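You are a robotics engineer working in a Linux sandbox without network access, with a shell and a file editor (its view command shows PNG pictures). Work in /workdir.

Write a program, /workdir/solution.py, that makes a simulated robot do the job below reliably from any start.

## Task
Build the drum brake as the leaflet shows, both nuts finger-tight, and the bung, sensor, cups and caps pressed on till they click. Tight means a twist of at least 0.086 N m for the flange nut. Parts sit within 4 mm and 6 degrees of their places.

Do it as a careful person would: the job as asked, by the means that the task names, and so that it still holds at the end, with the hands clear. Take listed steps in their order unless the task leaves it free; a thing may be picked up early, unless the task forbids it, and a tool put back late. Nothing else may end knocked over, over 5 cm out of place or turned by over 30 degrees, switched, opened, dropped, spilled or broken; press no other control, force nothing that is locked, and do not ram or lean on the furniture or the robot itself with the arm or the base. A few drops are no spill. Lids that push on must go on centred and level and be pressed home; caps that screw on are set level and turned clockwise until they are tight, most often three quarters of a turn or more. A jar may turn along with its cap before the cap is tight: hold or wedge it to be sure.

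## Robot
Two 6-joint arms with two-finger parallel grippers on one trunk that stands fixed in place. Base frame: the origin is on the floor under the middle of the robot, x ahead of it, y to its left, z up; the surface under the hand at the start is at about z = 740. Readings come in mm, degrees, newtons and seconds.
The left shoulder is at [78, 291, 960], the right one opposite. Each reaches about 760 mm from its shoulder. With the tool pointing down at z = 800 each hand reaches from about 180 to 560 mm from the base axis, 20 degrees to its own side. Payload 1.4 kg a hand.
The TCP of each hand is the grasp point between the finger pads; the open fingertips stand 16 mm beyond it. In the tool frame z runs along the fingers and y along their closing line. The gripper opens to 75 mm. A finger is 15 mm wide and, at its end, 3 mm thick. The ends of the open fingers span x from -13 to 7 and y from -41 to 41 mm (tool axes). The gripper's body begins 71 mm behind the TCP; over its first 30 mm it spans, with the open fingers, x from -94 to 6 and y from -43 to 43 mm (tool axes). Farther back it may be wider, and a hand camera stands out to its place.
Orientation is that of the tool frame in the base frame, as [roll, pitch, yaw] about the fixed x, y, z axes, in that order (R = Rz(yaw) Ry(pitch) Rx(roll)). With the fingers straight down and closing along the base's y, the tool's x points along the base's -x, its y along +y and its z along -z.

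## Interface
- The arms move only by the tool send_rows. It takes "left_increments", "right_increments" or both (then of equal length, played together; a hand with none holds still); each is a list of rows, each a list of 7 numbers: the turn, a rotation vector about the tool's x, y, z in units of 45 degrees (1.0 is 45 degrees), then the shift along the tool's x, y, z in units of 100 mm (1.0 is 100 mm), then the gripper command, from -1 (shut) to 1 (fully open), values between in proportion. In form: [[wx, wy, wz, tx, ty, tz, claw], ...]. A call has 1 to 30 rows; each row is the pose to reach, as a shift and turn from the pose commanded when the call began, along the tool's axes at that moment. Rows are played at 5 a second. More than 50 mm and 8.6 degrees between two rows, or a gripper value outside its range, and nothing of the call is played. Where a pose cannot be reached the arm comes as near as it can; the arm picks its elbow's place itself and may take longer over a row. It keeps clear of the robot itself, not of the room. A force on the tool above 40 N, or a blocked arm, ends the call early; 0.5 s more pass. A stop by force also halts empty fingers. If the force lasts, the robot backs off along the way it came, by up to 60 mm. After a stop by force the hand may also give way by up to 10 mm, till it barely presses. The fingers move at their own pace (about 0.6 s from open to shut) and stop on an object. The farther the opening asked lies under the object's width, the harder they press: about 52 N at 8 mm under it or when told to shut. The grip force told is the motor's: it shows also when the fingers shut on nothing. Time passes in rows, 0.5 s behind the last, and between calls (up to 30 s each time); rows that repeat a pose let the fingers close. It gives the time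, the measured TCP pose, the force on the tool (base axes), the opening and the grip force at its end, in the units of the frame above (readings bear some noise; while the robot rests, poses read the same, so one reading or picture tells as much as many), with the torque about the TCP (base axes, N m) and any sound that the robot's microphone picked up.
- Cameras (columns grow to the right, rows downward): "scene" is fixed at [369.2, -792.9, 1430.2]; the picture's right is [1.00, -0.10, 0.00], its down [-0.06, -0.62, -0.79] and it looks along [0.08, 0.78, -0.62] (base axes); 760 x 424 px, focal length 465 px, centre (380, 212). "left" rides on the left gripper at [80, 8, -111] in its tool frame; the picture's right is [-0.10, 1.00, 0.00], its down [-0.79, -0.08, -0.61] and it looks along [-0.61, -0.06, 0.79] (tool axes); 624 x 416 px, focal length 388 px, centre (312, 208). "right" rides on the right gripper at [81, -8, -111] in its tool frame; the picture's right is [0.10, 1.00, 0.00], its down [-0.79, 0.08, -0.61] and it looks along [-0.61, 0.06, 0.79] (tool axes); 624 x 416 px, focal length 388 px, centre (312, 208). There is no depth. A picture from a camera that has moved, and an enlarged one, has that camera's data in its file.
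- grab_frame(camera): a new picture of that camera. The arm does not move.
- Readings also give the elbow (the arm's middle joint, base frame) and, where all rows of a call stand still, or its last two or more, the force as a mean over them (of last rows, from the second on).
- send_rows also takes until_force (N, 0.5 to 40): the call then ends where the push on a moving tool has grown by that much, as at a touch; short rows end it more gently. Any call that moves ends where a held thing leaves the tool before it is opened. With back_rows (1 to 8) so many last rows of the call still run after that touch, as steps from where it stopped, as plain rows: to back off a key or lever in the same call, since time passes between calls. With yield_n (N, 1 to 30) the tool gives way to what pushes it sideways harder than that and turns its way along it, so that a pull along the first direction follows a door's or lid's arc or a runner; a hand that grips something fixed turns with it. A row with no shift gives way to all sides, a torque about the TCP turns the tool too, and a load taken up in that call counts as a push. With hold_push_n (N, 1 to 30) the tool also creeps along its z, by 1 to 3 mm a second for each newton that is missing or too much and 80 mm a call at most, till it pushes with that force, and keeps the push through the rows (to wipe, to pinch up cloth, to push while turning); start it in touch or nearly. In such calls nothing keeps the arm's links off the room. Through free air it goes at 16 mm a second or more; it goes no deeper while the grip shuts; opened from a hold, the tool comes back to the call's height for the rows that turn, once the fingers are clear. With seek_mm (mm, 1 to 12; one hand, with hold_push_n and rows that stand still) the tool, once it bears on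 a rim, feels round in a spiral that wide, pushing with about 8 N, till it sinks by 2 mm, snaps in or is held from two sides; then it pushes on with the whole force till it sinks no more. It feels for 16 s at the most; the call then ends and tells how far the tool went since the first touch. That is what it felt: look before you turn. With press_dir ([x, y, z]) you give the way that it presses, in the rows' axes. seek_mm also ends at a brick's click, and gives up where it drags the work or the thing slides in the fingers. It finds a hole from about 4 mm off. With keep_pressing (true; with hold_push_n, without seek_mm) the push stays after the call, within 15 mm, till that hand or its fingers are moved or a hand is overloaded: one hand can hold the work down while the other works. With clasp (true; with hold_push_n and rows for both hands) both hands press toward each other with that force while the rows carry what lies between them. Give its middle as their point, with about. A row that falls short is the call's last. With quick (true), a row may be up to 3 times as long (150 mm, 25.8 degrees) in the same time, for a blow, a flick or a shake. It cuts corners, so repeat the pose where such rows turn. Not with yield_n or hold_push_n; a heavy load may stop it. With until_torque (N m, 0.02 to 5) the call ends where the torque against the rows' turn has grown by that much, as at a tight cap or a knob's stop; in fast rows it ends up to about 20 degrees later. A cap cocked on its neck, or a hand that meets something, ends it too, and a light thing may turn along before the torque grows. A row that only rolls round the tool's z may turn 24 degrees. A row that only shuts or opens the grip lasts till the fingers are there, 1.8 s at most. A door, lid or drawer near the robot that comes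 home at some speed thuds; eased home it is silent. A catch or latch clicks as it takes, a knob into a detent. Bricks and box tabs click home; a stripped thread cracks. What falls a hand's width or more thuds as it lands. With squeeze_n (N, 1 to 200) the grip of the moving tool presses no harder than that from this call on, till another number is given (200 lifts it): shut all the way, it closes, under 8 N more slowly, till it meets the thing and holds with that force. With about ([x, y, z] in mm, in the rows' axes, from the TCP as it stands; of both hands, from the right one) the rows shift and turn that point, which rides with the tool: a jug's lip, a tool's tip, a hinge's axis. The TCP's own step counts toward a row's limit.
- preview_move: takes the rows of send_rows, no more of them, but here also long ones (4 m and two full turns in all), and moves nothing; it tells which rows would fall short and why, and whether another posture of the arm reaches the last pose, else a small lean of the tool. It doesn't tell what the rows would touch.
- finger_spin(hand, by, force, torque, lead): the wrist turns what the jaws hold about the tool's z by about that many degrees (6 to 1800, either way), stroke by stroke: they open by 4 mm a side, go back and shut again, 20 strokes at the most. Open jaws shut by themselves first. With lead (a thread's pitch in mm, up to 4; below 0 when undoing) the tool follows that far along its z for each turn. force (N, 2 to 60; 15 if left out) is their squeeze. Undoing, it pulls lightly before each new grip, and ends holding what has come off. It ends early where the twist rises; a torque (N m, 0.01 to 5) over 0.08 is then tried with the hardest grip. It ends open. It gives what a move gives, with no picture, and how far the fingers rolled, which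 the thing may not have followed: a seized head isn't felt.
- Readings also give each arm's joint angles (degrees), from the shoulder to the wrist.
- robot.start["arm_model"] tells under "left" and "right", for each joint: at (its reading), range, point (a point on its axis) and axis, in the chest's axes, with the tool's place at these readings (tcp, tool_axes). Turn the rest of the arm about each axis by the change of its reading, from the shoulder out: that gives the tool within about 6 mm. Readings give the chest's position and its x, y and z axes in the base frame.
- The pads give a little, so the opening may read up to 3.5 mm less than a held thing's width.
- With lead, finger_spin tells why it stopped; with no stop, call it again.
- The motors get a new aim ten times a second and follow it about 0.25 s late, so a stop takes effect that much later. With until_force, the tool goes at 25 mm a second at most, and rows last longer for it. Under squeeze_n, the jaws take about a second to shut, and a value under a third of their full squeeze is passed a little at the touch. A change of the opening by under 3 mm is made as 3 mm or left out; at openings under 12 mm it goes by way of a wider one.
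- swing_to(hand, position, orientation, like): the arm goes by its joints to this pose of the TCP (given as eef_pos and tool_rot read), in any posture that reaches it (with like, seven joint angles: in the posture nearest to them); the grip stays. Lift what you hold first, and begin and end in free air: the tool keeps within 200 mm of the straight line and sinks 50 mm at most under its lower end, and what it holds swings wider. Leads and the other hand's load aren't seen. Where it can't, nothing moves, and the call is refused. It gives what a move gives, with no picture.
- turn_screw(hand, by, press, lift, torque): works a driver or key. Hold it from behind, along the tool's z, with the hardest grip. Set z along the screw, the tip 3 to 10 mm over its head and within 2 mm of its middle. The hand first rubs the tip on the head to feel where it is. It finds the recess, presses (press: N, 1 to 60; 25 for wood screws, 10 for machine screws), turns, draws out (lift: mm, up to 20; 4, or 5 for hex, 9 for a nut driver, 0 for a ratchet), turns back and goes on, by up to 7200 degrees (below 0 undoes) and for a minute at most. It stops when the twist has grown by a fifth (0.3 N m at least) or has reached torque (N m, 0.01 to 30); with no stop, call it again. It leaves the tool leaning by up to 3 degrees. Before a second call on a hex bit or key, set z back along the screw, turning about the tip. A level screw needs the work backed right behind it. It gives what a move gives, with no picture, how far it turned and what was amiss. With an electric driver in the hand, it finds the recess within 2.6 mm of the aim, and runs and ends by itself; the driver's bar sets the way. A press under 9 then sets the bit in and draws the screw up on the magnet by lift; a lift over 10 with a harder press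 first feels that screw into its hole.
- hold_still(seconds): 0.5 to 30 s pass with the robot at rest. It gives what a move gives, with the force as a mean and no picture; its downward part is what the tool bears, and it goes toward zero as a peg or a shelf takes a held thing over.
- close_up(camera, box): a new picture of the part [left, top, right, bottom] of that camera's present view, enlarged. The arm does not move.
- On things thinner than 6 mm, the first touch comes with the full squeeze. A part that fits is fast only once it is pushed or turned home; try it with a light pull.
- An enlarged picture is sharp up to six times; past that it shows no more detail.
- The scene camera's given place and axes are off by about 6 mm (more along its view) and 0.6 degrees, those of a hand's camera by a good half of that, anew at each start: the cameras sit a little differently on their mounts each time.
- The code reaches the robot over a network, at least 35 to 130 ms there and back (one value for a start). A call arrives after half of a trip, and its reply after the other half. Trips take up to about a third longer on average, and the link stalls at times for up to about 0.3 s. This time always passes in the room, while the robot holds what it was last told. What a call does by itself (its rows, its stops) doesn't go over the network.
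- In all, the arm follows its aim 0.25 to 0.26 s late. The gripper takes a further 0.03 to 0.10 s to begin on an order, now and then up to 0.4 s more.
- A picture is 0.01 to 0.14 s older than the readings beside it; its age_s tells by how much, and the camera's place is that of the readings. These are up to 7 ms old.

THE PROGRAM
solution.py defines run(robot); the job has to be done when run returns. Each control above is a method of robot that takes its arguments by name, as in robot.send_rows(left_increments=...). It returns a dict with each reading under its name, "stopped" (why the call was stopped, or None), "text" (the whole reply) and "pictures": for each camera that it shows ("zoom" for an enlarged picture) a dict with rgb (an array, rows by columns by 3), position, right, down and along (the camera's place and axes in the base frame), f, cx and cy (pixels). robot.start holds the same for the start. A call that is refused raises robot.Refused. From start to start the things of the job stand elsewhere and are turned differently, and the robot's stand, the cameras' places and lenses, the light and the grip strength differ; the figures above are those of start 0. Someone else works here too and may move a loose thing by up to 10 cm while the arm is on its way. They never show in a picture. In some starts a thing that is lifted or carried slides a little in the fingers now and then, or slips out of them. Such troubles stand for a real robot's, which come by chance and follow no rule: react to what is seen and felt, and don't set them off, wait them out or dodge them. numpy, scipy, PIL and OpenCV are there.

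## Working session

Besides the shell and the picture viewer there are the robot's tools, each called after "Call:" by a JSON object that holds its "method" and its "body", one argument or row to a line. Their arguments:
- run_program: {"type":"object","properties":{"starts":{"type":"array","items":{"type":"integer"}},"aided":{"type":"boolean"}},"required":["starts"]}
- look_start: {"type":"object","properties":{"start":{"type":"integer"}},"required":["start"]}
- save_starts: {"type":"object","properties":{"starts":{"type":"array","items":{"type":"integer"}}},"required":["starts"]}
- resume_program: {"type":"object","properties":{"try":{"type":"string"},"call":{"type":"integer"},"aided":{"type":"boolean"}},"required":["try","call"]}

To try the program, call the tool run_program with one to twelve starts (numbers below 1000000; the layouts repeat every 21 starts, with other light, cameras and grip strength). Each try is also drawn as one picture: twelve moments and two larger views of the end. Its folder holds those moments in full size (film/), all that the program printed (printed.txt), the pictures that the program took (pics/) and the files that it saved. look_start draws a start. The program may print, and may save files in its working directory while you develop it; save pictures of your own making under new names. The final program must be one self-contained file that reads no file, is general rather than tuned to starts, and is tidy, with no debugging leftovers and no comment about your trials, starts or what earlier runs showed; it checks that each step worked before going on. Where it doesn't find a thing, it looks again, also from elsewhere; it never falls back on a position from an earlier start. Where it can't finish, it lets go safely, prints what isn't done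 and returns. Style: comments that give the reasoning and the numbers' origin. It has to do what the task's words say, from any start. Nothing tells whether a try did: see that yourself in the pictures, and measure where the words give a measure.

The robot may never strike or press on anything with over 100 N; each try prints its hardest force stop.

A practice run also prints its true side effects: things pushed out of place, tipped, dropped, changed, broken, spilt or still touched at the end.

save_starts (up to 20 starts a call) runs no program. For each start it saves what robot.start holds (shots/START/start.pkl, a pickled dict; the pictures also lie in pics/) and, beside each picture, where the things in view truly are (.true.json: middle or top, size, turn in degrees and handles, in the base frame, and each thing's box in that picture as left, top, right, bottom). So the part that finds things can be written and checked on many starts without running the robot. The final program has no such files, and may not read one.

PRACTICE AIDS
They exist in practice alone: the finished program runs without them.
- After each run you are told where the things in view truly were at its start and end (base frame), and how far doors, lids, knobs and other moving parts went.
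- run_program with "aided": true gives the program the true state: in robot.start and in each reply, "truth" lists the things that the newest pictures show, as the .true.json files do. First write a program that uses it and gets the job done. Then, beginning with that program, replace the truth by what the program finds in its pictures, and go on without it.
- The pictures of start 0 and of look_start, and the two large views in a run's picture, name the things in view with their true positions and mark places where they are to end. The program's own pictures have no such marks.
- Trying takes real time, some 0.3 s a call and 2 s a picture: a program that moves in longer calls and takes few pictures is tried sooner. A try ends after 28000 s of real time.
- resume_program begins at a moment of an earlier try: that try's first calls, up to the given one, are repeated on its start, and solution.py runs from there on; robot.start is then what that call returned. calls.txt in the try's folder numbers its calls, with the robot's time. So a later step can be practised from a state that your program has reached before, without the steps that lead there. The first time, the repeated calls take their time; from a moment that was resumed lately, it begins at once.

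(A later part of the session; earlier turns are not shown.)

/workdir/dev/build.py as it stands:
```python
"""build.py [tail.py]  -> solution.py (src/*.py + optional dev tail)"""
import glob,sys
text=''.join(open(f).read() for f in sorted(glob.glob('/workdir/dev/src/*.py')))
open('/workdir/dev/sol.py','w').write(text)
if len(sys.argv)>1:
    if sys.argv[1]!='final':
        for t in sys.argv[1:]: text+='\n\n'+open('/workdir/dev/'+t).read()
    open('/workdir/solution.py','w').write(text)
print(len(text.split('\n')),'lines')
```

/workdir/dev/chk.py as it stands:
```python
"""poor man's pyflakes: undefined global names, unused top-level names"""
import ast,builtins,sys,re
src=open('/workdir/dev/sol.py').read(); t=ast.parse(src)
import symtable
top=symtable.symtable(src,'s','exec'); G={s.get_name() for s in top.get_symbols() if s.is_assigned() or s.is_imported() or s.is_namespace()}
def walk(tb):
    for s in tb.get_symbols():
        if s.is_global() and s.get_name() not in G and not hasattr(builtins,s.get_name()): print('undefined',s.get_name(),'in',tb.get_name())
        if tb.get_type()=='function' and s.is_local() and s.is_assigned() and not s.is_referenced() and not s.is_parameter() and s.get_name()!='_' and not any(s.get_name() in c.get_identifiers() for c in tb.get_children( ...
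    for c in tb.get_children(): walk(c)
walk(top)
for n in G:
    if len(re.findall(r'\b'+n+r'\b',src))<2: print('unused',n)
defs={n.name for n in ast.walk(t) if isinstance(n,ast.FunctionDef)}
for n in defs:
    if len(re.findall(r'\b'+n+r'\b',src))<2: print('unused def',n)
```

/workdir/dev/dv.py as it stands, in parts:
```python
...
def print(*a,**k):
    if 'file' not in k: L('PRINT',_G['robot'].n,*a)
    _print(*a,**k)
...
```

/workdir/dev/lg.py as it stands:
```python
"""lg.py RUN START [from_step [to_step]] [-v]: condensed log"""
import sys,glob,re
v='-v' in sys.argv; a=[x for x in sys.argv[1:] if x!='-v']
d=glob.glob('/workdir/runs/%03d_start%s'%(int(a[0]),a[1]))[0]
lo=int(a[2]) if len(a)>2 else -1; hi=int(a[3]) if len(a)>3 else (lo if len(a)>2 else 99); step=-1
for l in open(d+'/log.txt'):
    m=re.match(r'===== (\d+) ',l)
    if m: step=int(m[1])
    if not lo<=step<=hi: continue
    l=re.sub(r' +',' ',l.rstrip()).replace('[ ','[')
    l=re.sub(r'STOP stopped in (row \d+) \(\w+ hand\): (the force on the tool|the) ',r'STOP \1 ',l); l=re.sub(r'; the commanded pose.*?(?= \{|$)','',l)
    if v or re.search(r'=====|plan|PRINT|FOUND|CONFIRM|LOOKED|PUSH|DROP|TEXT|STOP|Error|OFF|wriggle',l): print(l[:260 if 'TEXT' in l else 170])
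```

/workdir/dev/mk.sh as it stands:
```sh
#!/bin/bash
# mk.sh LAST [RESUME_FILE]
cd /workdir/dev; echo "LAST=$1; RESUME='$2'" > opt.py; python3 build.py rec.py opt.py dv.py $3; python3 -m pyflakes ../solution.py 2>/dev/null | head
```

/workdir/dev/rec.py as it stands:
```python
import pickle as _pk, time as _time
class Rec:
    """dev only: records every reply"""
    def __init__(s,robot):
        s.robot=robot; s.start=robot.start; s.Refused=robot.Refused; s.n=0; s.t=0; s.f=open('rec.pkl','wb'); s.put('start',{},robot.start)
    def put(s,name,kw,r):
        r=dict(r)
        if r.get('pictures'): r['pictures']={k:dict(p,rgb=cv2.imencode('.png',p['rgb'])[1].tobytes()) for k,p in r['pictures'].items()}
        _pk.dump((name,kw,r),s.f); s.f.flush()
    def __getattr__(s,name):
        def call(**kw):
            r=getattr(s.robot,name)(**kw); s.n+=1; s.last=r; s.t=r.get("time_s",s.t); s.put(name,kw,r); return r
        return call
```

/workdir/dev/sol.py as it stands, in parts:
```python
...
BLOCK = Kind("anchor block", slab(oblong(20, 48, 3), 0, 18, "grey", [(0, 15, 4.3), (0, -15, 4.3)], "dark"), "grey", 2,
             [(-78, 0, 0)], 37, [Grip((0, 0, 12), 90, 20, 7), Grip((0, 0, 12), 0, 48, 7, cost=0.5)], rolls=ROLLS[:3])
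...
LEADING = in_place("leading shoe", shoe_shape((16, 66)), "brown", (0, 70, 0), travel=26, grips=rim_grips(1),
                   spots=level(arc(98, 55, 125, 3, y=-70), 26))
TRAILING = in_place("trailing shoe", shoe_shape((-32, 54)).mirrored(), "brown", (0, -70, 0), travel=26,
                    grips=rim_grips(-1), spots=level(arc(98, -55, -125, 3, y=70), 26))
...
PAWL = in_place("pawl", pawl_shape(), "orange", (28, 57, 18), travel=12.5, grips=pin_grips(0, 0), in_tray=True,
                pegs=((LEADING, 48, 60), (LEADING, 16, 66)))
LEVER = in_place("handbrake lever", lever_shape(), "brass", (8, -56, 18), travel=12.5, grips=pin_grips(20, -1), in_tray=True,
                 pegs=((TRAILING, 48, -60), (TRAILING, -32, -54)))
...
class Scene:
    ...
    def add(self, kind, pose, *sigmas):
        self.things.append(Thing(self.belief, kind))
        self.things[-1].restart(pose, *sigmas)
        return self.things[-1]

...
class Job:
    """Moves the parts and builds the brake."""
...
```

```bash
cd /workdir/dev; cat > dcfg.py <<'E'
SEED=2; ONLY=[]; SHARE=0.85
def TIMES(step,rng): return step!=3 and rng.random()<0.3
E
cat >> drop.py <<'E'
# a failed step is skipped, to try the later ones
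_fit2=Job.fit; _skip=set(); _open2=Job.open_steps
def _fit(s,kind,seat):
    if not _fit2(s,kind,seat):
        print('FAILED',kind.name); _skip.add((kind,seat)); s.finder.clues.pop(kind,None)
        if kind in (LEADING,TRAILING,BLOCK,PAWL,LEVER) or len(_skip)>2: return False
    return True
Job.fit=_fit; Job.open_steps=lambda s:[x for x in _open2(s) if x not in _skip]
E
cat dcfg.py drop.py > dtail.py; ./mk.sh 20 "" dtail.py
```

```text
2401 lines
```

Call:
{"method": "run_program", "body": {
  "starts": [21,44,45,48,49,33,39,40],
  "aided": true
}}

```text
start 21: the program ran to its end; ended at 2112 s after 873 calls; force stops 0; side effects: none; picture: runs/049_start21/film.png
truly, at the start (base frame, mm): wheel cylinder middle [451.0, 302.0, 757.0], turned -94.0 degrees; anchor block middle [400.0, 244.0, 749.0], turned -72.0 degrees; anchor cover plate middle [550.0, 367.0, 754.0], turned -84.0 degrees; leading brake shoe middle [563.0, 177.0, 756.0], turned -100.0 degrees; green hold-down spring middle [507.0, -227.0, 747.0], turned -55.0 degrees; trailing brake shoe middle [519.0, -86.0, 756.0], turned -95.0 degrees; green hold-down spring middle [577.0, -246.0, 747.0], turned -95.0 degrees; handbrake lever middle [698.0, 383.0, 760.0], turned 6.0 degrees; adjuster pawl middle [664.0, 382.0, 760.0], turned 6.0 degrees; adjuster strut middle [602.0, 373.0, 757.0], turned -84.0 degrees; red return spring middle [637.0, -271.0, 746.0], turned -89.0 degrees; blue return spring middle [574.0, -323.0, 746.0], turned -124.0 degrees; spring cup middle [412.0, -256.0, 744.0], turned -56.0 degrees; teal pivot cap middle [354.0, -161.0, 745.0], turned -127.0 degrees; flange nut middle [423.0, 93.0, 746.0], turned -60.0 degrees; spring cup middle [425.0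, -362.0, 744.0], turned -115.0 degrees
truly, at the end (base frame, mm): wheel cylinder middle [607.0, 40.0, 785.0], turned 90.0 degrees; anchor block middle [457.0, 40.0, 777.0], turned -90.0 degrees; anchor cover plate middle [550.0, 367.0, 754.0], turned -84.0 degrees; leading brake shoe middle [533.0, 103.0, 784.0], turned -90.0 degrees; green hold-down spring middle [507.0, -227.0, 747.0], turned -55.0 degrees; trailing brake shoe middle [525.0, -49.0, 808.0], turned -101.0 degrees; green hold-down spring middle [577.0, -246.0, 747.0], turned -95.0 degrees; handbrake lever middle [698.0, 383.0, 760.0], turned 6.0 degrees; adjuster pawl middle [664.0, 382.0, 760.0], turned 6.0 degrees; adjuster strut middle [602.0, 373.0, 757.0], turned -84.0 degrees; red return spring middle [637.0, -271.0, 746.0], turned -89.0 degrees; blue return spring middle [574.0, -323.0, 746.0], turned -124.0 degrees; spring cup middle [412.0, -256.0, 744.0], turned -56.0 degrees; teal pivot cap middle [354.0, -161.0, 745.0], turned -127.0 degrees; flange nut middle [423.0, 93.0, 746.0], turned -60.0 degrees; spring cup middle [425.0, -362.0, 744.0], turned -115.0 degrees
sensor: something is in the fingers' way
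bung: it has slipped out of the fingers
bung: there is no way to take it
bung: there is no way to take it
bung: there is no way to take it
bung: there is no way to take it
bung: there is no way to take it
bung: it isn't where it was seen
bung: there is no way to take it
FAILED bung
anchor block: it has slipped out of the fingers
wheel cylinder: it isn't where it was seen
trailing shoe: it has slipped out of the fingers
FAILED trailing shoe
Stopped: the trailing shoe couldn't be fitted.
Not fitted: cover plate, flange nut, flange nut, hold-down spring, hold-down spring, spring cup, spring cup, pawl, handbrake lever, strut, red spring, blue spring, pivot cap, pivot cap.

start 44: the program ran to its end; ended at 4462 s after 1597 calls; force stops 1, the hardest at 40 N; side effects: none; picture: runs/049_start44/film.png
truly, at the start (base frame, mm): wheel cylinder middle [340.0, 223.0, 757.0], turned -111.0 degrees; anchor block middle [413.0, 352.0, 749.0], turned -61.0 degrees; anchor cover plate middle [565.0, 380.0, 754.0], turned -71.0 degrees; leading brake shoe middle [534.0, 201.0, 756.0], turned -110.0 degrees; green hold-down spring middle [429.0, -129.0, 747.0], turned -71.0 degrees; trailing brake shoe middle [553.0, -117.0, 756.0], turned -119.0 degrees; green hold-down spring middle [391.0, -278.0, 747.0], turned -100.0 degrees; handbrake lever middle [705.0, 429.0, 760.0], turned 19.0 degrees; adjuster pawl middle [673.0, 420.0, 760.0], turned 19.0 degrees; adjuster strut middle [614.0, 397.0, 757.0], turned -71.0 degrees; red return spring middle [650.0, -323.0, 746.0], turned -62.0 degrees; blue return spring middle [567.0, -264.0, 746.0], turned -83.0 degrees; spring cup middle [418.0, -215.0, 744.0], turned -88.0 degrees; teal pivot cap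 middle [364.0, -69.0, 745.0], turned -99.0 degrees; flange nut middle [316.0, 4.0, 746.0], turned -82.0 degrees; spring cup middle [464.0, -324.0, 744.0], turned -59.0 degrees
truly, at the end (base frame, mm): wheel cylinder middle [607.0, 40.0, 785.0], turned -90.0 degrees; anchor block middle [457.0, 40.0, 777.0], turned -90.0 degrees; anchor cover plate middle [457.0, 39.0, 788.0], turned 90.0 degrees; leading brake shoe middle [533.0, 103.0, 784.0], turned -90.0 degrees; green hold-down spring middle [536.0, 118.0, 793.0], turned -115.0 degrees; trailing brake shoe middle [533.0, -23.0, 784.0], turned -89.0 degrees; green hold-down spring middle [534.0, -43.0, 793.0], turned -25.0 degrees; handbrake lever middle [367.0, 102.0, 747.0], turned -46.0 degrees; adjuster pawl middle [439.0, 26.0, 792.0], turned -85.0 degrees; adjuster strut middle [378.0, 186.0, 748.0], turned 179.0 degrees; red return spring middle [650.0, -323.0, 746.0], turned -62.0 degrees; blue return spring middle [567.0, -264.0, 746.0], turned -83.0 degrees; spring cup middle [349.0, -3.0, 751.0], turned -154.0 degrees; teal pivot cap middle [364.0, -69.0, 745.0], turned -99.0 degrees; flange nut middle [457.0, 55.0, 795.0], turned -108.0 degrees; spring cup middle [535.0, 119.0, 805.0], turned -59.0 degrees
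anchor block: it has slipped out of the fingers
anchor block: it has slipped out of the fingers
anchor block: it isn't where it was seen
hold-down spring: it has slipped out of the fingers
hold-down spring: it has slipped out of the fingers
spring cup: it has slipped out of the fingers
spring cup: there is no way to take it
spring cup: it isn't where it was seen
spring cup: there is no way to take it
spring cup: there is no way to take it
spring cup: there is no way to take it
spring cup: there is no way to take it
spring cup: there is no way to take it
spring cup: there is no way to take it
spring cup: there is no way to take it
spring cup: the fingers didn't get hold of it
spring cup: it isn't where it was seen
spring cup: it isn't where it was seen
spring cup: the fingers didn't get hold of it
spring cup: it isn't where it was seen
FAILED spring cup
pawl: it has slipped out of the fingers
pawl: there is no way to take it
FAILED pawl
Stopped: the pawl couldn't be fitted.
Not fitted: handbrake lever, strut, red spring, blue spring, pivot cap, pivot cap.

start 45: the program ran to its end; ended at 843 s after 226 calls; force stops 0; side effects: none; picture: runs/049_start45/film.png
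truly, at the start (base frame, mm): wheel cylinder middle [344.0, 241.0, 757.0], turned -102.0 degrees; anchor block middle [333.0, 346.0, 749.0], turned -57.0 degrees; anchor cover plate middle [456.0, 365.0, 754.0], turned -88.0 degrees; leading brake shoe middle [555.0, 181.0, 756.0], turned -124.0 degrees; green hold-down spring middle [545.0, -263.0, 747.0], turned -109.0 degrees; trailing brake shoe middle [506.0, -134.0, 756.0], turned -77.0 degrees; green hold-down spring middle [531.0, -357.0, 747.0], turned -101.0 degrees; handbrake lever middle [605.0, 371.0, 760.0], turned 2.0 degrees; adjuster pawl middle [571.0, 372.0, 760.0], turned 2.0 degrees; adjuster strut middle [508.0, 367.0, 757.0], turned -88.0 degrees; red return spring middle [725.0, -254.0, 746.0], turned -84.0 degrees; blue return spring middle [660.0, -261.0, 746.0], turned -123.0 degrees; spring cup middle [391.0, -289.0, 744.0], turned -114.0 degrees; teal pivot cap middle [318.0, -113.0, 745.0], turned -88.0 degrees; flange nut middle [338.0, -10.0, 746.0], turned -100.0 degrees; spring cup middle [435.0, -294.0, 744.0], turned -60.0 degrees
truly, at the end (base frame, mm): anchor block middle [457.0, 40.0, 777.0], turned -90.0 degrees; anchor cover plate middle [456.0, 365.0, 754.0], turned -88.0 degrees; leading brake shoe middle [555.0, 181.0, 756.0], turned -124.0 degrees; trailing brake shoe middle [343.0, 133.0, 756.0], turned 3.0 degrees; green hold-down spring middle [531.0, -357.0, 747.0], turned -101.0 degrees; handbrake lever middle [605.0, 371.0, 760.0], turned 2.0 degrees; adjuster pawl middle [571.0, 372.0, 760.0], turned 2.0 degrees; adjuster strut middle [508.0, 367.0, 757.0], turned -88.0 degrees; red return spring middle [725.0, -254.0, 746.0], turned -84.0 degrees; blue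 return spring middle [660.0, -261.0, 746.0], turned -123.0 degrees; spring cup middle [391.0, -289.0, 744.0], turned -114.0 degrees; teal pivot cap middle [318.0, -113.0, 745.0], turned -88.0 degrees; flange nut middle [338.0, -10.0, 746.0], turned -100.0 degrees; spring cup middle [435.0, -294.0, 744.0], turned -60.0 degrees; teal pivot cap middle [447.0, -255.0, 745.0], turned -70.0 degrees; flange nut middle [376.0, -26.0, 746.0], turned -97.0 degrees
leading shoe: it has slipped out of the fingers
FAILED leading shoe
Stopped: the leading shoe couldn't be fitted.
Not fitted: trailing shoe, cover plate, flange nut, flange nut, hold-down spring, hold-down spring, spring cup, spring cup, pawl, handbrake lever, strut, red spring, blue spring, pivot cap, pivot cap.

start 48: the program ran to its end; ended at 2090 s after 1150 calls; force stops 0; side effects: none; picture: runs/049_start48/film.png
truly, at the start (base frame, mm): wheel cylinder middle [344.0, 263.0, 757.0], turned -89.0 degrees; anchor block middle [433.0, 227.0, 749.0], turned -75.0 degrees; anchor cover plate middle [428.0, 400.0, 754.0], turned -90.0 degrees; leading brake shoe middle [574.0, 260.0, 756.0], turned -95.0 degrees; green hold-down spring middle [520.0, -290.0, 747.0], turned -80.0 degrees; trailing brake shoe middle [499.0, -157.0, 756.0], turned -93.0 degrees; green hold-down spring middle [393.0, -350.0, 747.0], turned -116.0 degrees; handbrake lever middle [577.0, 402.0, 760.0], turned 0.0 degrees; adjuster pawl middle [543.0, 404.0, 760.0], turned 0.0 degrees; adjuster strut middle [480.0, 401.0, 757.0], turned -90.0 degrees; red return spring middle [697.0, -306.0, 746.0], turned -123.0 degrees; blue return spring middle [655.0, -175.0, 746.0], turned -82.0 degrees; spring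 cup middle [384.0, -259.0, 744.0], turned -111.0 degrees; teal pivot cap middle [337.0, -154.0, 745.0], turned -104.0 degrees; flange nut middle [323.0, 121.0, 746.0], turned -108.0 degrees; spring cup middle [443.0, -330.0, 744.0], turned -119.0 degrees
truly, at the end (base frame, mm): wheel cylinder middle [607.0, 40.0, 785.0], turned 89.0 degrees; anchor cover plate middle [457.0, 40.0, 788.0], turned -90.0 degrees; leading brake shoe middle [533.0, 102.0, 784.0], turned -90.0 degrees; green hold-down spring middle [535.0, -41.0, 793.0], turned 28.0 degrees; trailing brake shoe middle [533.0, -23.0, 784.0], turned -90.0 degrees; handbrake lever middle [539.0, -13.0, 793.0], turned -90.0 degrees; adjuster pawl middle [567.0, 86.0, 793.0], turned -90.0 degrees; adjuster strut middle [564.0, 40.0, 793.0], turned -90.0 degrees; red return spring middle [584.0, 39.0, 795.0], turned -90.0 degrees; blue return spring middle [479.0, 39.0, 792.0], turned 90.0 degrees; spring cup middle [535.0, -39.0, 805.0], turned 173.0 degrees; teal pivot cap middle [583.0, 99.0, 797.0], turned -12.0 degrees; flange nut middle [457.0, 55.0, 795.0], turned -173.0 degrees; spring cup middle [535.0, 119.0, 805.0], turned -104.0 degrees; teal pivot cap middle [584.0, -20.0, 797.0], turned -80.0 degrees; wheel speed sensor middle [508.0, 69.0, 787.0], turned -110.0 degrees
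sensor: it isn't where it was seen
bung: it has slipped out of the fingers
trailing shoe: it has slipped out of the fingers
flange nut: it has slipped out of the fingers
hold-down spring: it has slipped out of the fingers
spring cup: it has slipped out of the fingers
pawl: it has slipped out of the fingers
The brake is built.

start 49: the program ran to its end; ended at 1694 s after 1004 calls; force stops 0; side effects: none; picture: runs/049_start49/film.png
truly, at the start (base frame, mm): wheel cylinder middle [358.0, 190.0, 757.0], turned -108.0 degrees; anchor block middle [337.0, 319.0, 749.0], turned -79.0 degrees; anchor cover plate middle [476.0, 376.0, 754.0], turned -55.0 degrees; leading brake shoe middle [502.0, 221.0, 756.0], turned -99.0 degrees; green hold-down spring middle [546.0, -258.0, 747.0], turned -119.0 degrees; trailing brake shoe middle [497.0, -117.0, 756.0], turned -102.0 degrees; green hold-down spring middle [531.0, -357.0, 747.0], turned -77.0 degrees; handbrake lever middle [598.0, 461.0, 760.0], turned 35.0 degrees; adjuster pawl middle [569.0, 443.0, 760.0], turned 35.0 degrees; adjuster strut middle [518.0, 405.0, 757.0], turned -55.0 degrees; red return spring middle [631.0, -159.0, 746.0], turned -88.0 degrees; blue return spring middle [654.0, -321.0, 746.0], turned -116.0 degrees; spring cup middle [541.0, -213.0, 744.0], turned -75.0 degrees; teal pivot cap middle [417.0, -23.0, 745.0], turned -124.0 degrees; flange nut middle [408.0, 75.0, 746.0], turned -87.0 degrees; spring cup middle [333.0, -303.0, 744.0], turned -58.0 degrees
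truly, at the end (base frame, mm): wheel cylinder middle [607.0, 40.0, 785.0], turned -91.0 degrees; leading brake shoe middle [532.0, 103.0, 784.0], turned -89.0 degrees; trailing brake shoe middle [533.0, -23.0, 784.0], turned -90.0 degrees; green hold-down spring middle [535.0, 118.0, 793.0], turned -78.0 degrees; handbrake lever middle [540.0, -12.0, 793.0], turned -90.0 degrees; adjuster pawl middle [566.0, 88.0, 793.0], turned -90.0 degrees; adjuster strut middle [564.0, 41.0, 793.0], turned -89.0 degrees; red return spring middle [584.0, 40.0, 795.0], turned 90.0 degrees; blue return spring middle [479.0, 39.0, 792.0], turned -89.0 degrees; spring cup middle [535.0, -39.0, 805.0], turned -14.0 degrees; teal pivot cap middle [582.0, 101.0, 797.0], turned -124.0 degrees; spring cup middle [535.0, 119.0, 805.0], turned -43.0 degrees; teal pivot cap middle [584.0, -20.0, 797.0], turned -25.0 degrees; wheel speed sensor middle [508.0, 69.0, 787.0], turned -87.0 degrees; yellow inspection bung middle [511.0, 18.0, 777.0], turned -124.0 degrees; ribbed parts rest middle [543.0, 422.0, 746.0], turned -55.0 degrees
flange nut: it isn't where it was seen
pawl: it has slipped out of the fingers
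The brake is built.

start 33: the program ran to its end; ended at 6809 s after 2210 calls; force stops 0; side effects: none; picture: runs/049_start33/film.png
truly, at the start (base frame, mm): wheel cylinder middle [415.0, 132.0, 757.0], turned -67.0 degrees; anchor block middle [342.0, 242.0, 749.0], turned -58.0 degrees; anchor cover plate middle [588.0, 392.0, 754.0], turned -90.0 degrees; leading brake shoe middle [511.0, 244.0, 756.0], turned -91.0 degrees; green hold-down spring middle [457.0, -279.0, 747.0], turned -75.0 degrees; trailing brake shoe middle [570.0, -134.0, 756.0], turned -58.0 degrees; green hold-down spring middle [497.0, -313.0, 747.0], turned -115.0 degrees; handbrake lever middle [737.0, 392.0, 760.0], turned 0.0 degrees; adjuster pawl middle [703.0, 394.0, 760.0], turned 0.0 degrees; adjuster strut middle [640.0, 392.0, 757.0], turned -90.0 degrees; red return spring middle [637.0, -296.0, 746.0], turned -77.0 degrees; blue return spring middle [573.0, -296.0, 746.0], turned -104.0 degrees; spring cup middle [368.0, -240.0, 744.0], turned -100.0 degrees; teal pivot cap middle [426.0, -133.0, 745.0], turned -91.0 degrees; flange nut middle [406.0, 54.0, 746.0], turned -85.0 degrees; spring cup middle [570.0, -384.0, 744.0], turned -95.0 degrees
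truly, at the end (base frame, mm): wheel cylinder middle [685.0, 84.0, 753.0], turned 92.0 degrees; leading brake shoe middle [531.0, 102.0, 784.0], turned -91.0 degrees; trailing brake shoe middle [533.0, -23.0, 784.0], turned -90.0 degrees; green hold-down spring middle [535.0, -38.0, 793.0], turned -40.0 degrees; handbrake lever middle [540.0, -12.0, 793.0], turned -90.0 degrees; adjuster pawl middle [565.0, 86.0, 793.0], turned -91.0 degrees; adjuster strut middle [562.0, 41.0, 793.0], turned -89.0 degrees; red return spring middle [582.0, 39.0, 795.0], turned -89.0 degrees; teal pivot cap middle [584.0, -20.0, 797.0], turned -77.0 degrees; flange nut middle [436.0, 26.0, 776.0], turned -157.0 degrees; spring cup middle [535.0, -39.0, 805.0], turned -5.0 degrees; teal pivot cap middle [582.0, 99.0, 797.0], turned 18.0 degrees; ribbed parts rest middle [670.0, 392.0, 746.0], turned -90.0 degrees
anchor block: it has slipped out of the fingers
wheel cylinder: it has slipped out of the fingers
wheel cylinder: it has slipped out of the fingers
wheel cylinder: the fingers didn't get hold of it
FAILED wheel cylinder
leading shoe: it has slipped out of the fingers
cover plate: it has slipped out of the fingers
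flange nut: it has slipped out of the fingers
flange nut: the fingers didn't get hold of it
flange nut: there is no way to take it
flange nut: there is no way to take it
flange nut: there is no way to take it
flange nut: there is no way to take it
flange nut: it isn't where it was seen
flange nut: there is no way to take it
flange nut: there is no way to take it
flange nut: it isn't where it was seen
flange nut: there is no way to take it
flange nut: there is no way to take it
flange nut: there is no way to take it
flange nut: it isn't where it was seen
flange nut: it isn't where it was seen
FAILED flange nut
spring cup: it has slipped out of the fingers
spring cup: there is no way to take it
spring cup: the fingers didn't get hold of it
spring cup: the fingers didn't get hold of it
spring cup: there is no way to take it
spring cup: the fingers didn't get hold of it
spring cup: it isn't where it was seen
pawl: it isn't where it was seen
handbrake lever: it has slipped out of the fingers
handbrake lever: it has slipped out of the fingers
red spring: it has slipped out of the fingers
red spring: it has turned too far in the fingers
pivot cap: it has slipped out of the fingers
The brake is built.

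start 39: the program ran to its end; ended at 1157 s after 319 calls; force stops 0; side effects: none; picture: runs/049_start39/film.png
truly, at the start (base frame, mm): wheel cylinder middle [390.0, 238.0, 757.0], turned -119.0 degrees; anchor block middle [434.0, 340.0, 749.0], turned -76.0 degrees; anchor cover plate middle [547.0, 375.0, 754.0], turned -80.0 degrees; leading brake shoe middle [558.0, 189.0, 756.0], turned -92.0 degrees; green hold-down spring middle [485.0, -238.0, 747.0], turned -79.0 degrees; trailing brake shoe middle [526.0, -142.0, 756.0], turned -76.0 degrees; green hold-down spring middle [508.0, -313.0, 747.0], turned -77.0 degrees; handbrake lever middle [693.0, 401.0, 760.0], turned 10.0 degrees; adjuster pawl middle [660.0, 397.0, 760.0], turned 10.0 degrees; adjuster strut middle [598.0, 384.0, 757.0], turned -80.0 degrees; red return spring middle [615.0, -321.0, 746.0], turned -89.0 degrees; blue return spring middle [556.0, -276.0, 746.0], turned -79.0 degrees; spring cup middle [429.0, -240.0, 744.0], turned -125.0 degrees; teal pivot cap middle [326.0, -30.0, 745.0], turned -100.0 degrees; flange nut middle [322.0, 25.0, 746.0], turned -113.0 degrees; spring cup middle [455.0, -307.0, 744.0], turned -107.0 degrees
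truly, at the end (base frame, mm): wheel cylinder middle [607.0, 40.0, 785.0], turned -90.0 degrees; anchor block middle [457.0, 40.0, 777.0], turned -89.0 degrees; anchor cover plate middle [547.0, 375.0, 754.0], turned -80.0 degrees; leading brake shoe middle [541.0, 201.0, 777.0], turned -148.0 degrees; green hold-down spring middle [485.0, -238.0, 747.0], turned -79.0 degrees; trailing brake shoe middle [525.0, -143.0, 756.0], turned -75.0 degrees; green hold-down spring middle [508.0, -313.0, 747.0], turned -77.0 degrees; handbrake lever middle [693.0, 401.0, 760.0], turned 10.0 degrees; adjuster pawl middle [660.0, 397.0, 760.0], turned 10.0 degrees; adjuster strut middle [598.0, 384.0, 757.0], turned -80.0 degrees; red return spring middle [615.0, -321.0, 746.0], turned -89.0 degrees; blue return spring middle [556.0, -276.0, 746.0], turned -79.0 degrees; spring cup middle [429.0, -240.0, 744.0], turned -125.0 degrees; teal pivot cap middle [326.0, -30.0, 745.0], turned -100.0 degrees; flange nut middle [322.0, 25.0, 746.0], turned -113.0 degrees; spring cup middle [455.0, -307.0, 744.0], turned -107.0 degrees
sensor: it has slipped out of the fingers
leading shoe: it has slipped out of the fingers
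FAILED leading shoe
Stopped: the leading shoe couldn't be fitted.
Not fitted: trailing shoe, cover plate, flange nut, flange nut, hold-down spring, hold-down spring, spring cup, spring cup, pawl, handbrake lever, strut, red spring, blue spring, pivot cap, pivot cap.

start 40: the program ran to its end; ended at 4063 s after 1585 calls; force stops 0; side effects: none; picture: runs/049_start40/film.png
truly, at the start (base frame, mm): wheel cylinder middle [361.0, 245.0, 757.0], turned -99.0 degrees; anchor block middle [415.0, 338.0, 749.0], turned -94.0 degrees; anchor cover plate middle [486.0, 455.0, 754.0], turned -115.0 degrees; leading brake shoe middle [555.0, 206.0, 756.0], turned -85.0 degrees; green hold-down spring middle [469.0, -275.0, 747.0], turned -99.0 degrees; trailing brake shoe middle [499.0, -182.0, 756.0], turned -94.0 degrees; green hold-down spring middle [612.0, -366.0, 747.0], turned -70.0 degrees; handbrake lever middle [621.0, 393.0, 760.0], turned -25.0 degrees; adjuster pawl middle [591.0, 409.0, 760.0], turned -25.0 degrees; adjuster strut middle [533.0, 433.0, 757.0], turned -115.0 degrees; red return spring middle [619.0, -229.0, 746.0], turned -92.0 degrees; blue return spring middle [565.0, -301.0, 746.0], turned -95.0 degrees; spring cup middle [381.0, -281.0, 744.0], turned -81.0 degrees; teal pivot cap middle [433.0, -27.0, 745.0], turned -57.0 degrees; flange nut middle [363.0, 9.0, 746.0], turned -91.0 degrees; spring cup middle [426.0, -259.0, 744.0], turned -128.0 degrees
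truly, at the end (base frame, mm): wheel cylinder middle [607.0, 40.0, 785.0], turned 90.0 degrees; anchor block middle [457.0, 40.0, 777.0], turned 90.0 degrees; anchor cover plate middle [457.0, 39.0, 788.0], turned 90.0 degrees; leading brake shoe middle [533.0, 102.0, 784.0], turned -90.0 degrees; trailing brake shoe middle [533.0, -23.0, 784.0], turned -90.0 degrees; green hold-down spring middle [536.0, -38.0, 793.0], turned 19.0 degrees; handbrake lever middle [540.0, -12.0, 793.0], turned -90.0 degrees; adjuster pawl middle [567.0, 87.0, 793.0], turned -89.0 degrees; adjuster strut middle [565.0, 39.0, 793.0], turned -90.0 degrees; red return spring middle [583.0, 40.0, 795.0], turned 90.0 degrees; blue return spring middle [479.0, 40.0, 792.0], turned -90.0 degrees; spring cup middle [535.0, 119.0, 805.0], turned -82.0 degrees; teal pivot cap middle [584.0, -21.0, 797.0], turned 14.0 degrees; flange nut middle [357.0, 30.0, 748.0], turned -152.0 degrees; spring cup middle [535.0, -39.0, 805.0], turned 152.0 degrees; teal pivot cap middle [583.0, 100.0, 797.0], turned 13.0 degrees
sensor: it has slipped out of the fingers
anchor block: it has slipped out of the fingers
flange nut: it has slipped out of the fingers
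flange nut: there is no way to take it
flange nut: there is no way to take it
flange nut: there is no way to take it
flange nut: there is no way to take it
flange nut: it isn't where it was seen
flange nut: it isn't where it was seen
flange nut: it isn't where it was seen
flange nut: it isn't where it was seen
FAILED flange nut
spring cup: it has slipped out of the fingers
spring cup: it isn't where it was seen
handbrake lever: it has slipped out of the fingers
strut: it has slipped out of the fingers
blue spring: it has slipped out of the fingers
pivot cap: it has slipped out of the fingers
pivot cap: it has slipped out of the fingers
The brake is built.
```

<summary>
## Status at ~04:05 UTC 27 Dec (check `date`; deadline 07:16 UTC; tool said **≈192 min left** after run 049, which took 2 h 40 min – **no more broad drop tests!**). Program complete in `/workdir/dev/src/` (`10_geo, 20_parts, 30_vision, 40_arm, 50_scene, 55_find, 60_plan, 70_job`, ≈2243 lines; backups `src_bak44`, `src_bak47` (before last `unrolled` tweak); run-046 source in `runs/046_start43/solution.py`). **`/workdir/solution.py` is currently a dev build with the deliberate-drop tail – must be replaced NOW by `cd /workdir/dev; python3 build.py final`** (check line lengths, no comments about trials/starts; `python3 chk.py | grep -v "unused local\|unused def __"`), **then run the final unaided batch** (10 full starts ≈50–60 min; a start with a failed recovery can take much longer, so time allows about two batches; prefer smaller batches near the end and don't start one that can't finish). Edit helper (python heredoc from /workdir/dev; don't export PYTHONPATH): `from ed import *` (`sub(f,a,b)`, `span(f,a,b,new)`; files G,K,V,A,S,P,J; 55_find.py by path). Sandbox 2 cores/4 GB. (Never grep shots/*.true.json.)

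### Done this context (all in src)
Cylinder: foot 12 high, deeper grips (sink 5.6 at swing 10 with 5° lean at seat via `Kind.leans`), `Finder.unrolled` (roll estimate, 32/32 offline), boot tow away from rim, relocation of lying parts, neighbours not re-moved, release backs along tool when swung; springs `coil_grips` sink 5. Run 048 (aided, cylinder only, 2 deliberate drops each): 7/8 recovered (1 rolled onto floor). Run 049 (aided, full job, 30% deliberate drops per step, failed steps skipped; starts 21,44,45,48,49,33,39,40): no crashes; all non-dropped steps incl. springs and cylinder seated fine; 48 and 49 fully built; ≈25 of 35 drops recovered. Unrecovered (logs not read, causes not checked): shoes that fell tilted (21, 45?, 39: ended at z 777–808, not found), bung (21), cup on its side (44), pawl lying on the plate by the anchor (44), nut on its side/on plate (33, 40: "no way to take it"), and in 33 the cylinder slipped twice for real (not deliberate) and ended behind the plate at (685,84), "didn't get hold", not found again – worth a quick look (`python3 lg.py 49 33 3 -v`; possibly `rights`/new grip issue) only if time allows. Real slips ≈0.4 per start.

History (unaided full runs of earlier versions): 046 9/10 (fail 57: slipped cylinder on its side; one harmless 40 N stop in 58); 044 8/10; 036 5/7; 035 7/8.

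```bash
cd /workdir/dev; cat build.py; python3 build.py final; python3 chk.py | grep -v "unused local\|unused def __"; wc /workdir/solution.py; awk '{ if (length($0) > 120) c++ } END { print c+0 }' /workdir/solution.py; tail -40 /workdir/solution.py
```

```text
"""build.py [tail.py]  -> solution.py (src/*.py + optional dev tail)"""
import glob,sys
text=''.join(open(f).read() for f in sorted(glob.glob('/workdir/dev/src/*.py')))
open('/workdir/dev/sol.py','w').write(text)
if len(sys.argv)>1:
    if sys.argv[1]!='final':
        for t in sys.argv[1:]: text+='\n\n'+open('/workdir/dev/'+t).read()
    open('/workdir/solution.py','w').write(text)
print(len(text.split('\n')),'lines')
2243 lines
  2242  15646 120735 /workdir/solution.py
67
            fits = [(self.finder.inspect(thing), thing) for thing in self.scene.things if thing.seat and thing.kind.clicks]
            quality, thing = min(fits, key=lambda one: one[0], default=(1, None))
            if quality < SEEN:
                print(f"{thing.kind.name}: it has come off")
                self.finder.lose(thing, True)
        for arm in self.scene.arms:
            arm.popped = False

    def build(self):
        """Takes the steps in their order, as far as they work."""
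        self.finder.find_plate()
        self.finder.survey()
        for _ in range(2 * len(self.open_steps())):   # a step may have to be done again
            for kind, seat in self.open_steps()[:1]:
                if not self.fit(kind, seat):
                    raise Mishap(f"the {kind.name} couldn't be fitted")
                self.recheck()

    def withdraw(self):
        """Leaves the hands empty and clear of the work."""
        arm = self.scene.arm
        with suppress(Mishap):
            self.empty_hand()
        with suppress(Mishap):
            if arm.load:
                arm.load = None
                arm.open_to(arm.width + 10)
            self.scene.park(arm)


def run(robot):
    job = Job(robot)
    try:
        job.build()
    except Mishap as mishap:
        print(f"Stopped: {mishap}.")
    finally:
        job.withdraw()
    left = [kind.name for kind, _ in job.open_steps()]
    print(f"Not fitted: {', '.join(left)}." if left else "The brake is built.")
```

```bash
cd /workdir/dev; awk '{ if (length($0) > m) m = length($0) } END { print m }' /workdir/solution.py; awk 'length($0)>130 {print FILENAME": "FNR": "length($0)}' /workdir/solution.py | head -30; python3 lg.py 49 33 3 3 -v | cut -c1-200 | head -120
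```

```text
133
/workdir/solution.py: 389: 131
/workdir/solution.py: 401: 133
/workdir/solution.py: 430: 133
/workdir/solution.py: 446: 133
/workdir/solution.py: 991: 131
/workdir/solution.py: 1076: 132
/workdir/solution.py: 1273: 132
/workdir/solution.py: 1336: 131
/workdir/solution.py: 1650: 132
===== 3 wheel cylinder
plan wheel cylinder [415.3 128.0 740.0] 24 0 left cost 4.5 lean 4 w26 in 0 out 0 (array([-2.1, 3.9, -35.2]), array([-4.1, 1.8, 2.6])) (42, 46) RELAY [340.0 0.0]
200 travel l by [-43.5 93.7 -1.1] miss [-2.6 -0.6 1.4] 0.7 f[-0.3 -0.4 0.3] w43.0
 see wheel cyli q0.72 moved [-0.9 -1.8 -1.1 -0.2 0.1 -0.3]
202 glide l by [1.9 0.7 -36.4] miss [-0.7 0.2 -1.9] 0.1 f[-0.4 0.5 0.1] w43.0
 see wheel cyli q0.72
204 glide l by [1.0 0.0 -26.9] miss [0.6 -1.1 2.4] 0.1 f[-0.3 -0.3 0.9] w43.0 {'until_force': 9.0}
205 glide l by [-0.5 0.9 -2.3] miss [0.6 -0.8 0.6] 0.1 f[0.1 0.9 2.9] w43.0
206 glide l by [-0.5 0.6 -0.7] miss [-0.2 0.5 -0.2] 0.1 f[-1.1 -0.2 2.2] w43.0
207 send l [414.1 129.8 768.3] r-34 tw-0.02 f[-2.1 0.8 -0.1] w25.5
208 glide l by [0.0 0.0 40.0] miss [1.3 -0.9 -5.3] 0.2 f[0.8 -0.3 -4.6] w25.5 {'until_force': 20.0}
 see wheel cyli q0.72 moved [0.2 -0.3 -0.7 0.6 0.0 -0.3]
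210 travel l by [-77.8 -126.9 -13.5] miss [1.2 -1.1 0.8] 0.7 f[0.0 -0.1 -2.1] w25.5
 see backing pl q0.53 moved [-0.0 -0.6 0.9 -0.0 -0.2 -0.1]
 see wheel cyli q0.79
 OFF [-266.1 -37.4 -7.9 -0.6 -0.3 44.9]
212 glide l by [-1.4 0.8 -14.3] miss [0.3 -0.7 -0.6] 0.1 f[0.6 1.2 -1.3] w25.5
213 glide l by [-0.3 0.7 -15.4] miss [0.2 -1.1 10.1] 0.1 f[0.1 -0.2 0.3] w25.5 STOP row 4 changed by as much as was asked {'until_force': 6}
214 send l [337.0 1.9 769.1] r5 tw0.03 f[0.4 -1.6 0.4] w45.5
215 glide l by [0.0 0.0 45.0] miss [-1.1 1.1 -2.2] 0.6 f[0.7 -0.1 -1.2] w45.5
 TRUTH after release [340.0, 5.0, 757.0] -45.0 0
 see wheel cyli q0.70
plan wheel cylinder [339.9 -0.8 739.9] 45 0 left cost 3.0 lean 16 w26 in 0 out 0 (array([-12.4, -9.4, -3.9]), array([18.1, -6.2, 109.7])) (46, 46)
217 travel l by [11.7 -3.3 18.9] miss [-3.0 3.1 2.2] 0.6 f[0.8 0.9 0.8] w45.5
 see wheel cyli q0.68 moved [-0.9 0.4 -0.1 0.1 0.2 0.0]
219 glide l by [-3.5 -2.1 -35.5] miss [-0.7 0.9 -0.4] 0.2 f[-2.0 1.9 0.6] w45.5
 see wheel cyli q0.69
221 glide l by [0.4 -1.3 -24.2] miss [1.6 -0.7 0.2] 0.1 f[-0.1 -0.9 1.0] w45.5 {'until_force': 9.0}
222 send l [342.6 0.5 773.0] r-2 tw0.03 f[0.5 -0.5 3.7] w26.2
223 glide l by [0.0 0.0 40.0] miss [3.4 -4.6 -7.2] 0.9 f[0.8 0.6 -3.6] w25.2 {'until_force': 20.0}
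 see wheel cyli q0.70 moved [-0.3 -0.1 -0.9 0.2 -0.3 -0.3]
PRINT 225 wheel cylinder: it has slipped out of the fingers
226 travel l by [-82.8 39.3 54.4] miss [-0.3 1.6 -1.2] 0.7 f[3.3 -0.6 0.2] w74.9
 see backing pl q0.67
228 travel l by [53.0 23.6 11.7] miss [-0.1 0.2 3.7] 0.8 f[-3.4 0.8 -0.2] w74.9
 see backing pl q0.65 moved [0.0 -0.2 -0.9 -0.1 0.0 0.0]
CLOSER wheel cylinder [612.6 35.7 797.5] 89 0.38 -> [612.0 35.9 790.3] 59 True
FOUND wheel cylinder [612.0 35.9 790.3] 173 59 score 0.38 rough
231 travel l by [-6.4 -8.9 -9.0] miss [-0.6 2.7 -1.9] 0.9 f[1.2 0.2 -0.3] w74.9
 see backing pl q0.67 moved [0.1 1.2 0.2 -0.0 0.1 0.1]
 see wheel cyli q0.66 moved [0.2 -1.0 -2.0 0.6 -2.9 -0.2]
 OFF [17.7 4.0 11.6 21.4 -51.6 6.6]
233 travel l by [-26.2 -61.8 -0.2] miss [0.3 2.6 1.8] 0.1 f[-1.7 1.9 0.0] w74.9
 see backing pl q0.77
 see wheel cyli q0.64 moved [-1.1 1.7 1.5 -0.2 -0.3 -0.1]
 OFF [16.5 5.6 13.1 21.6 -51.2 6.6]
CONFIRM wheel cylinder True [611.5 36.2 790.6] 175 56
 TRUTH wheel cylinder [607.0, 39.0, 790.0] 106.0 19
LOOKED for wheel cylinder True calls 9 cpu 18
plan wheel cylinder [623.9 42.4 781.1] 175 56 right cost 4.7 lean 11 w26 in 0 out 0 (array([47.8, -0.8, 63.7]), array([-9.3, 5.5, 81.1])) (38, 46) RELAY [340.0 0.0]
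235 travel l by [-247.2 340.4 37.4] miss [0.0 1.4 2.0] 0.7 f[1.9 0.9 0.1] w74.9
237 travel r by [292.4 420.3 -72.1] miss [-0.2 -6.8 6.4] 0.5 f[-0.4 -0.3 -0.6] w38.1
 see wheel cyli q0.64 moved [1.1 -1.7 0.8 0.2 -0.0 -0.2]
239 glide r by [14.5 14.9 -32.3] miss [3.7 1.3 1.5] 0.6 f[-2.7 -1.8 1.1] w38.1
 see wheel cyli q0.66 moved [0.2 -2.7 -1.3 8.9 2.5 -5.8]
241 glide r by [-0.3 1.3 -2.3] miss [0.5 1.2 1.0] 0.9 f[-3.8 -3.8 1.9] w38.1
242 glide r by [-0.3 -0.5 -0.9] miss [0.6 0.1 0.6] 0.1 f[0.8 1.2 3.4] w37.8
243 glide r by [-0.8 -0.5 -25.6] miss [-3.0 1.0 -3.2] 0.7 f[-0.6 0.2 1.3] w38.1 {'until_force': 9.0}
244 glide r by [2.4 -0.8 2.1] miss [0.0 -0.3 -0.7] 0.2 f[-2.4 -1.1 -0.5] w38.1
245 glide r by [0.3 0.1 0.8] miss [-0.4 0.1 -0.7] 0.2 f[-3.4 -2.0 0.0] w38.1
246 glide r by [0.4 -0.0 0.7] miss [-0.5 -0.0 -0.8] 0.0 f[-2.8 -1.5 -0.5] w38.1
247 glide r by [0.3 0.0 0.6] miss [-0.1 -0.2 -0.2] 0.2 f[-1.6 -0.2 0.4] w38.1
248 send r [596.7 54.8 804.7] r53 tw0.14 f[-4.7 -1.7 1.7] w25.5
PRINT 249 wheel cylinder: it has slipped out of the fingers
250 travel r by [-76.3 -77.4 36.6] miss [-0.8 0.5 -2.2] 0.5 f[0.1 -0.5 -1.5] w74.9
 see backing pl q0.72 moved [-0.8 3.1 1.1 0.5 -0.1 -0.0]
252 travel r by [43.5 21.5 7.7] miss [-1.7 0.8 -3.2] 0.6 f[0.3 0.6 -1.2] w74.9
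 see backing pl q0.71
CLOSER wheel cylinder [634.2 42.0 791.5] 4 0.40 -> [648.5 51.2 786.7] 64 True
FOUND wheel cylinder [648.5 51.2 786.7] -175 64 score 0.40 rough
255 travel r by [-4.4 33.4 -12.1] miss [0.3 -1.4 0.0] 0.5 f[-2.3 -2.1 -0.2] w74.9
 see backing pl q0.71 moved [1.5 -1.8 -0.3 -0.1 -0.2 -0.3]
 see wheel cyli q0.64 moved [-1.6 -1.6 7.2 0.5 17.5 -0.3]
 OFF [56.7 14.5 18.7 4.4 -81.6 3.9]
257 travel r by [33.4 -55.7 1.3] miss [1.2 1.7 0.8] 0.3 f[-3.8 -0.8 0.4] w74.9
 see backing pl q0.68
 see wheel cyli q0.62 moved [-0.7 0.6 -0.4 -0.3 0.3 0.2]
 OFF [55.9 14.6 18.6 4.4 -82.0 4.1]
CONFIRM wheel cylinder True [646.3 49.8 789.0] -178 82
 TRUTH wheel cylinder [640.0, 52.0, 787.0] 95.0 55
LOOKED for wheel cylinder True calls 9 cpu 19
plan wheel cylinder [662.9 51.4 786.6] -178 82 left cost 5.3 lean 43 w26 in 0 out 0 (array([43.3, 9.8, -63.4]), array([37.1, -22.6, 44.9])) (34, 34) RELAY [340.0 0.0]
259 travel r by [-300.5 -351.4 60.9] miss [1.8 1.4 -3.0] 0.4 f[1.9 -1.3 0.0] w74.9
260 travel l by [332.0 -342.8 -80.7] miss [1.9 3.7 0.2] 0.6 f[-3.6 2.6 0.2] w34.3
 see wheel cyli q0.52 moved [-0.8 -0.6 -0.7 0.1 -0.1 0.4]
262 glide l by [12.0 -8.5 -28.5] miss [-0.7 0.0 2.4] 0.5 f[-1.2 1.2 2.1] w34.3
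 see wheel cyli q0.57 moved [-0.3 -0.3 -1.0 0.1 -1.1 0.2]
264 glide l by [0.8 -0.2 -26.7] miss [1.7 0.8 -0.7] 0.4 f[1.0 -0.7 0.3] w34.3 {'until_force': 9.0}
265 send l [637.7 30.4 798.0] r-62 tw0.01 f[-2.0 0.4 0.1] w0.0
266 send l [637.4 30.7 798.0] r-62 tw-0.04 f[-1.7 1.9 0.6] w33.9
267 glide l by [-0.9 -1.4 4.3] miss [-1.6 1.3 -5.7] 0.6 f[3.7 -1.6 -1.5] w33.9
268 glide l by [1.6 -1.3 27.1] miss [1.0 -0.3 1.2] 0.4 f[0.5 -0.9 -1.4] w33.9
PRINT 268 wheel cylinder: the fingers didn't get hold of it
269 travel l by [-91.3 62.8 54.9] miss [1.3 1.3 -1.2] 1.0 f[-2.9 1.0 -0.5] w74.5
 see backing pl q0.74 moved [-0.4 0.8 -1.7 0.2 0.0 -0.2]
271 travel l by [-37.8 14.5 12.9] miss [-0.5 1.4 -4.2] 0.6 f[3.4 -1.7 0.8] w74.5
 see backing pl q0.73
273 travel l by [85.7 -38.0 -16.7] miss [1.4 1.9 1.0] 0.6 f[-5.3 1.1 0.0] w74.5
 see backing pl q0.73 moved [0.3 -0.0 1.1 -0.1 -0.1 -0.0]
275 travel l by [-37.4 -11.9 0.2] miss [1.1 2.7 -1.6] 0.7 f[1.5 0.1 1.4] w74.5
 see backing pl q0.74 moved [1.5 1.3 0.2 0.1 -0.2 0.2]
277 travel l by [42.4 209.6 10.2] miss [-0.2 2.6 -0.1] 0.7 f[-0.8 0.7 0.7] w74.5
 see backing pl q0.43 moved [-0.6 0.8 -1.0 0.1 0.1 -0.0]
279 travel l by [9.5 -131.4 -21.0] miss [0.5 4.8 1.2] 1.0 f[-1.4 -0.3 1.2] w74.5
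 see backing pl q0.76 moved [1.2 1.1 0.5 -0.0 -0.2 0.0]
CLOSER wheel cylinder [666.7 78.2 765.2] 65 0.44 -> [668.0 81.5 762.1] 150 True
FOUND wheel cylinder [668.0 81.5 762.1] -7 150 score 0.44 rough
282 travel l by [4.2 -12.9 5.2] miss [1.7 3.7 1.8] 0.6 f[-4.0 0.4 0.1] w74.5
 see backing pl q0.64 moved [-1.2 -0.1 0.8 0.0 0.1 -0.1]
 see wheel cyli q0.38
 OFF [54.8 49.8 8.6 157.8 -14.7 34.5]
284 travel l by [-23.9 -66.2 -2.0] miss [1.4 3.5 -0.8] 0.4 f[-3.7 2.6 -0.4] w74.5
 see backing pl q0.76 moved [-0.9 -1.3 -0.3 -0.1 0.0 -0.0]
 see wheel cyli q0.32
 OFF [54.8 49.7 8.6 157.8 -14.7 34.5]
CONFIRM wheel cylinder False [668.0 81.5 762.1] -7 150
 TRUTH wheel cylinder [685.0, 84.0, 753.0] 92.0 88
286 travel l by [-44.5 194.3 34.2] miss [-0.0 1.0 -1.1] 1.3 f[0.5 0.0 0.0] w74.5
 see backing pl q0.65 moved [-2.8 -1.6 0.2 -0.2 0.3 -0.3]
288 travel l by [-57.9 -3.7 6.7] miss [-0.5 4.1 -1.2] 1.0 f[2.8 0.7 -0.4] w74.5
```

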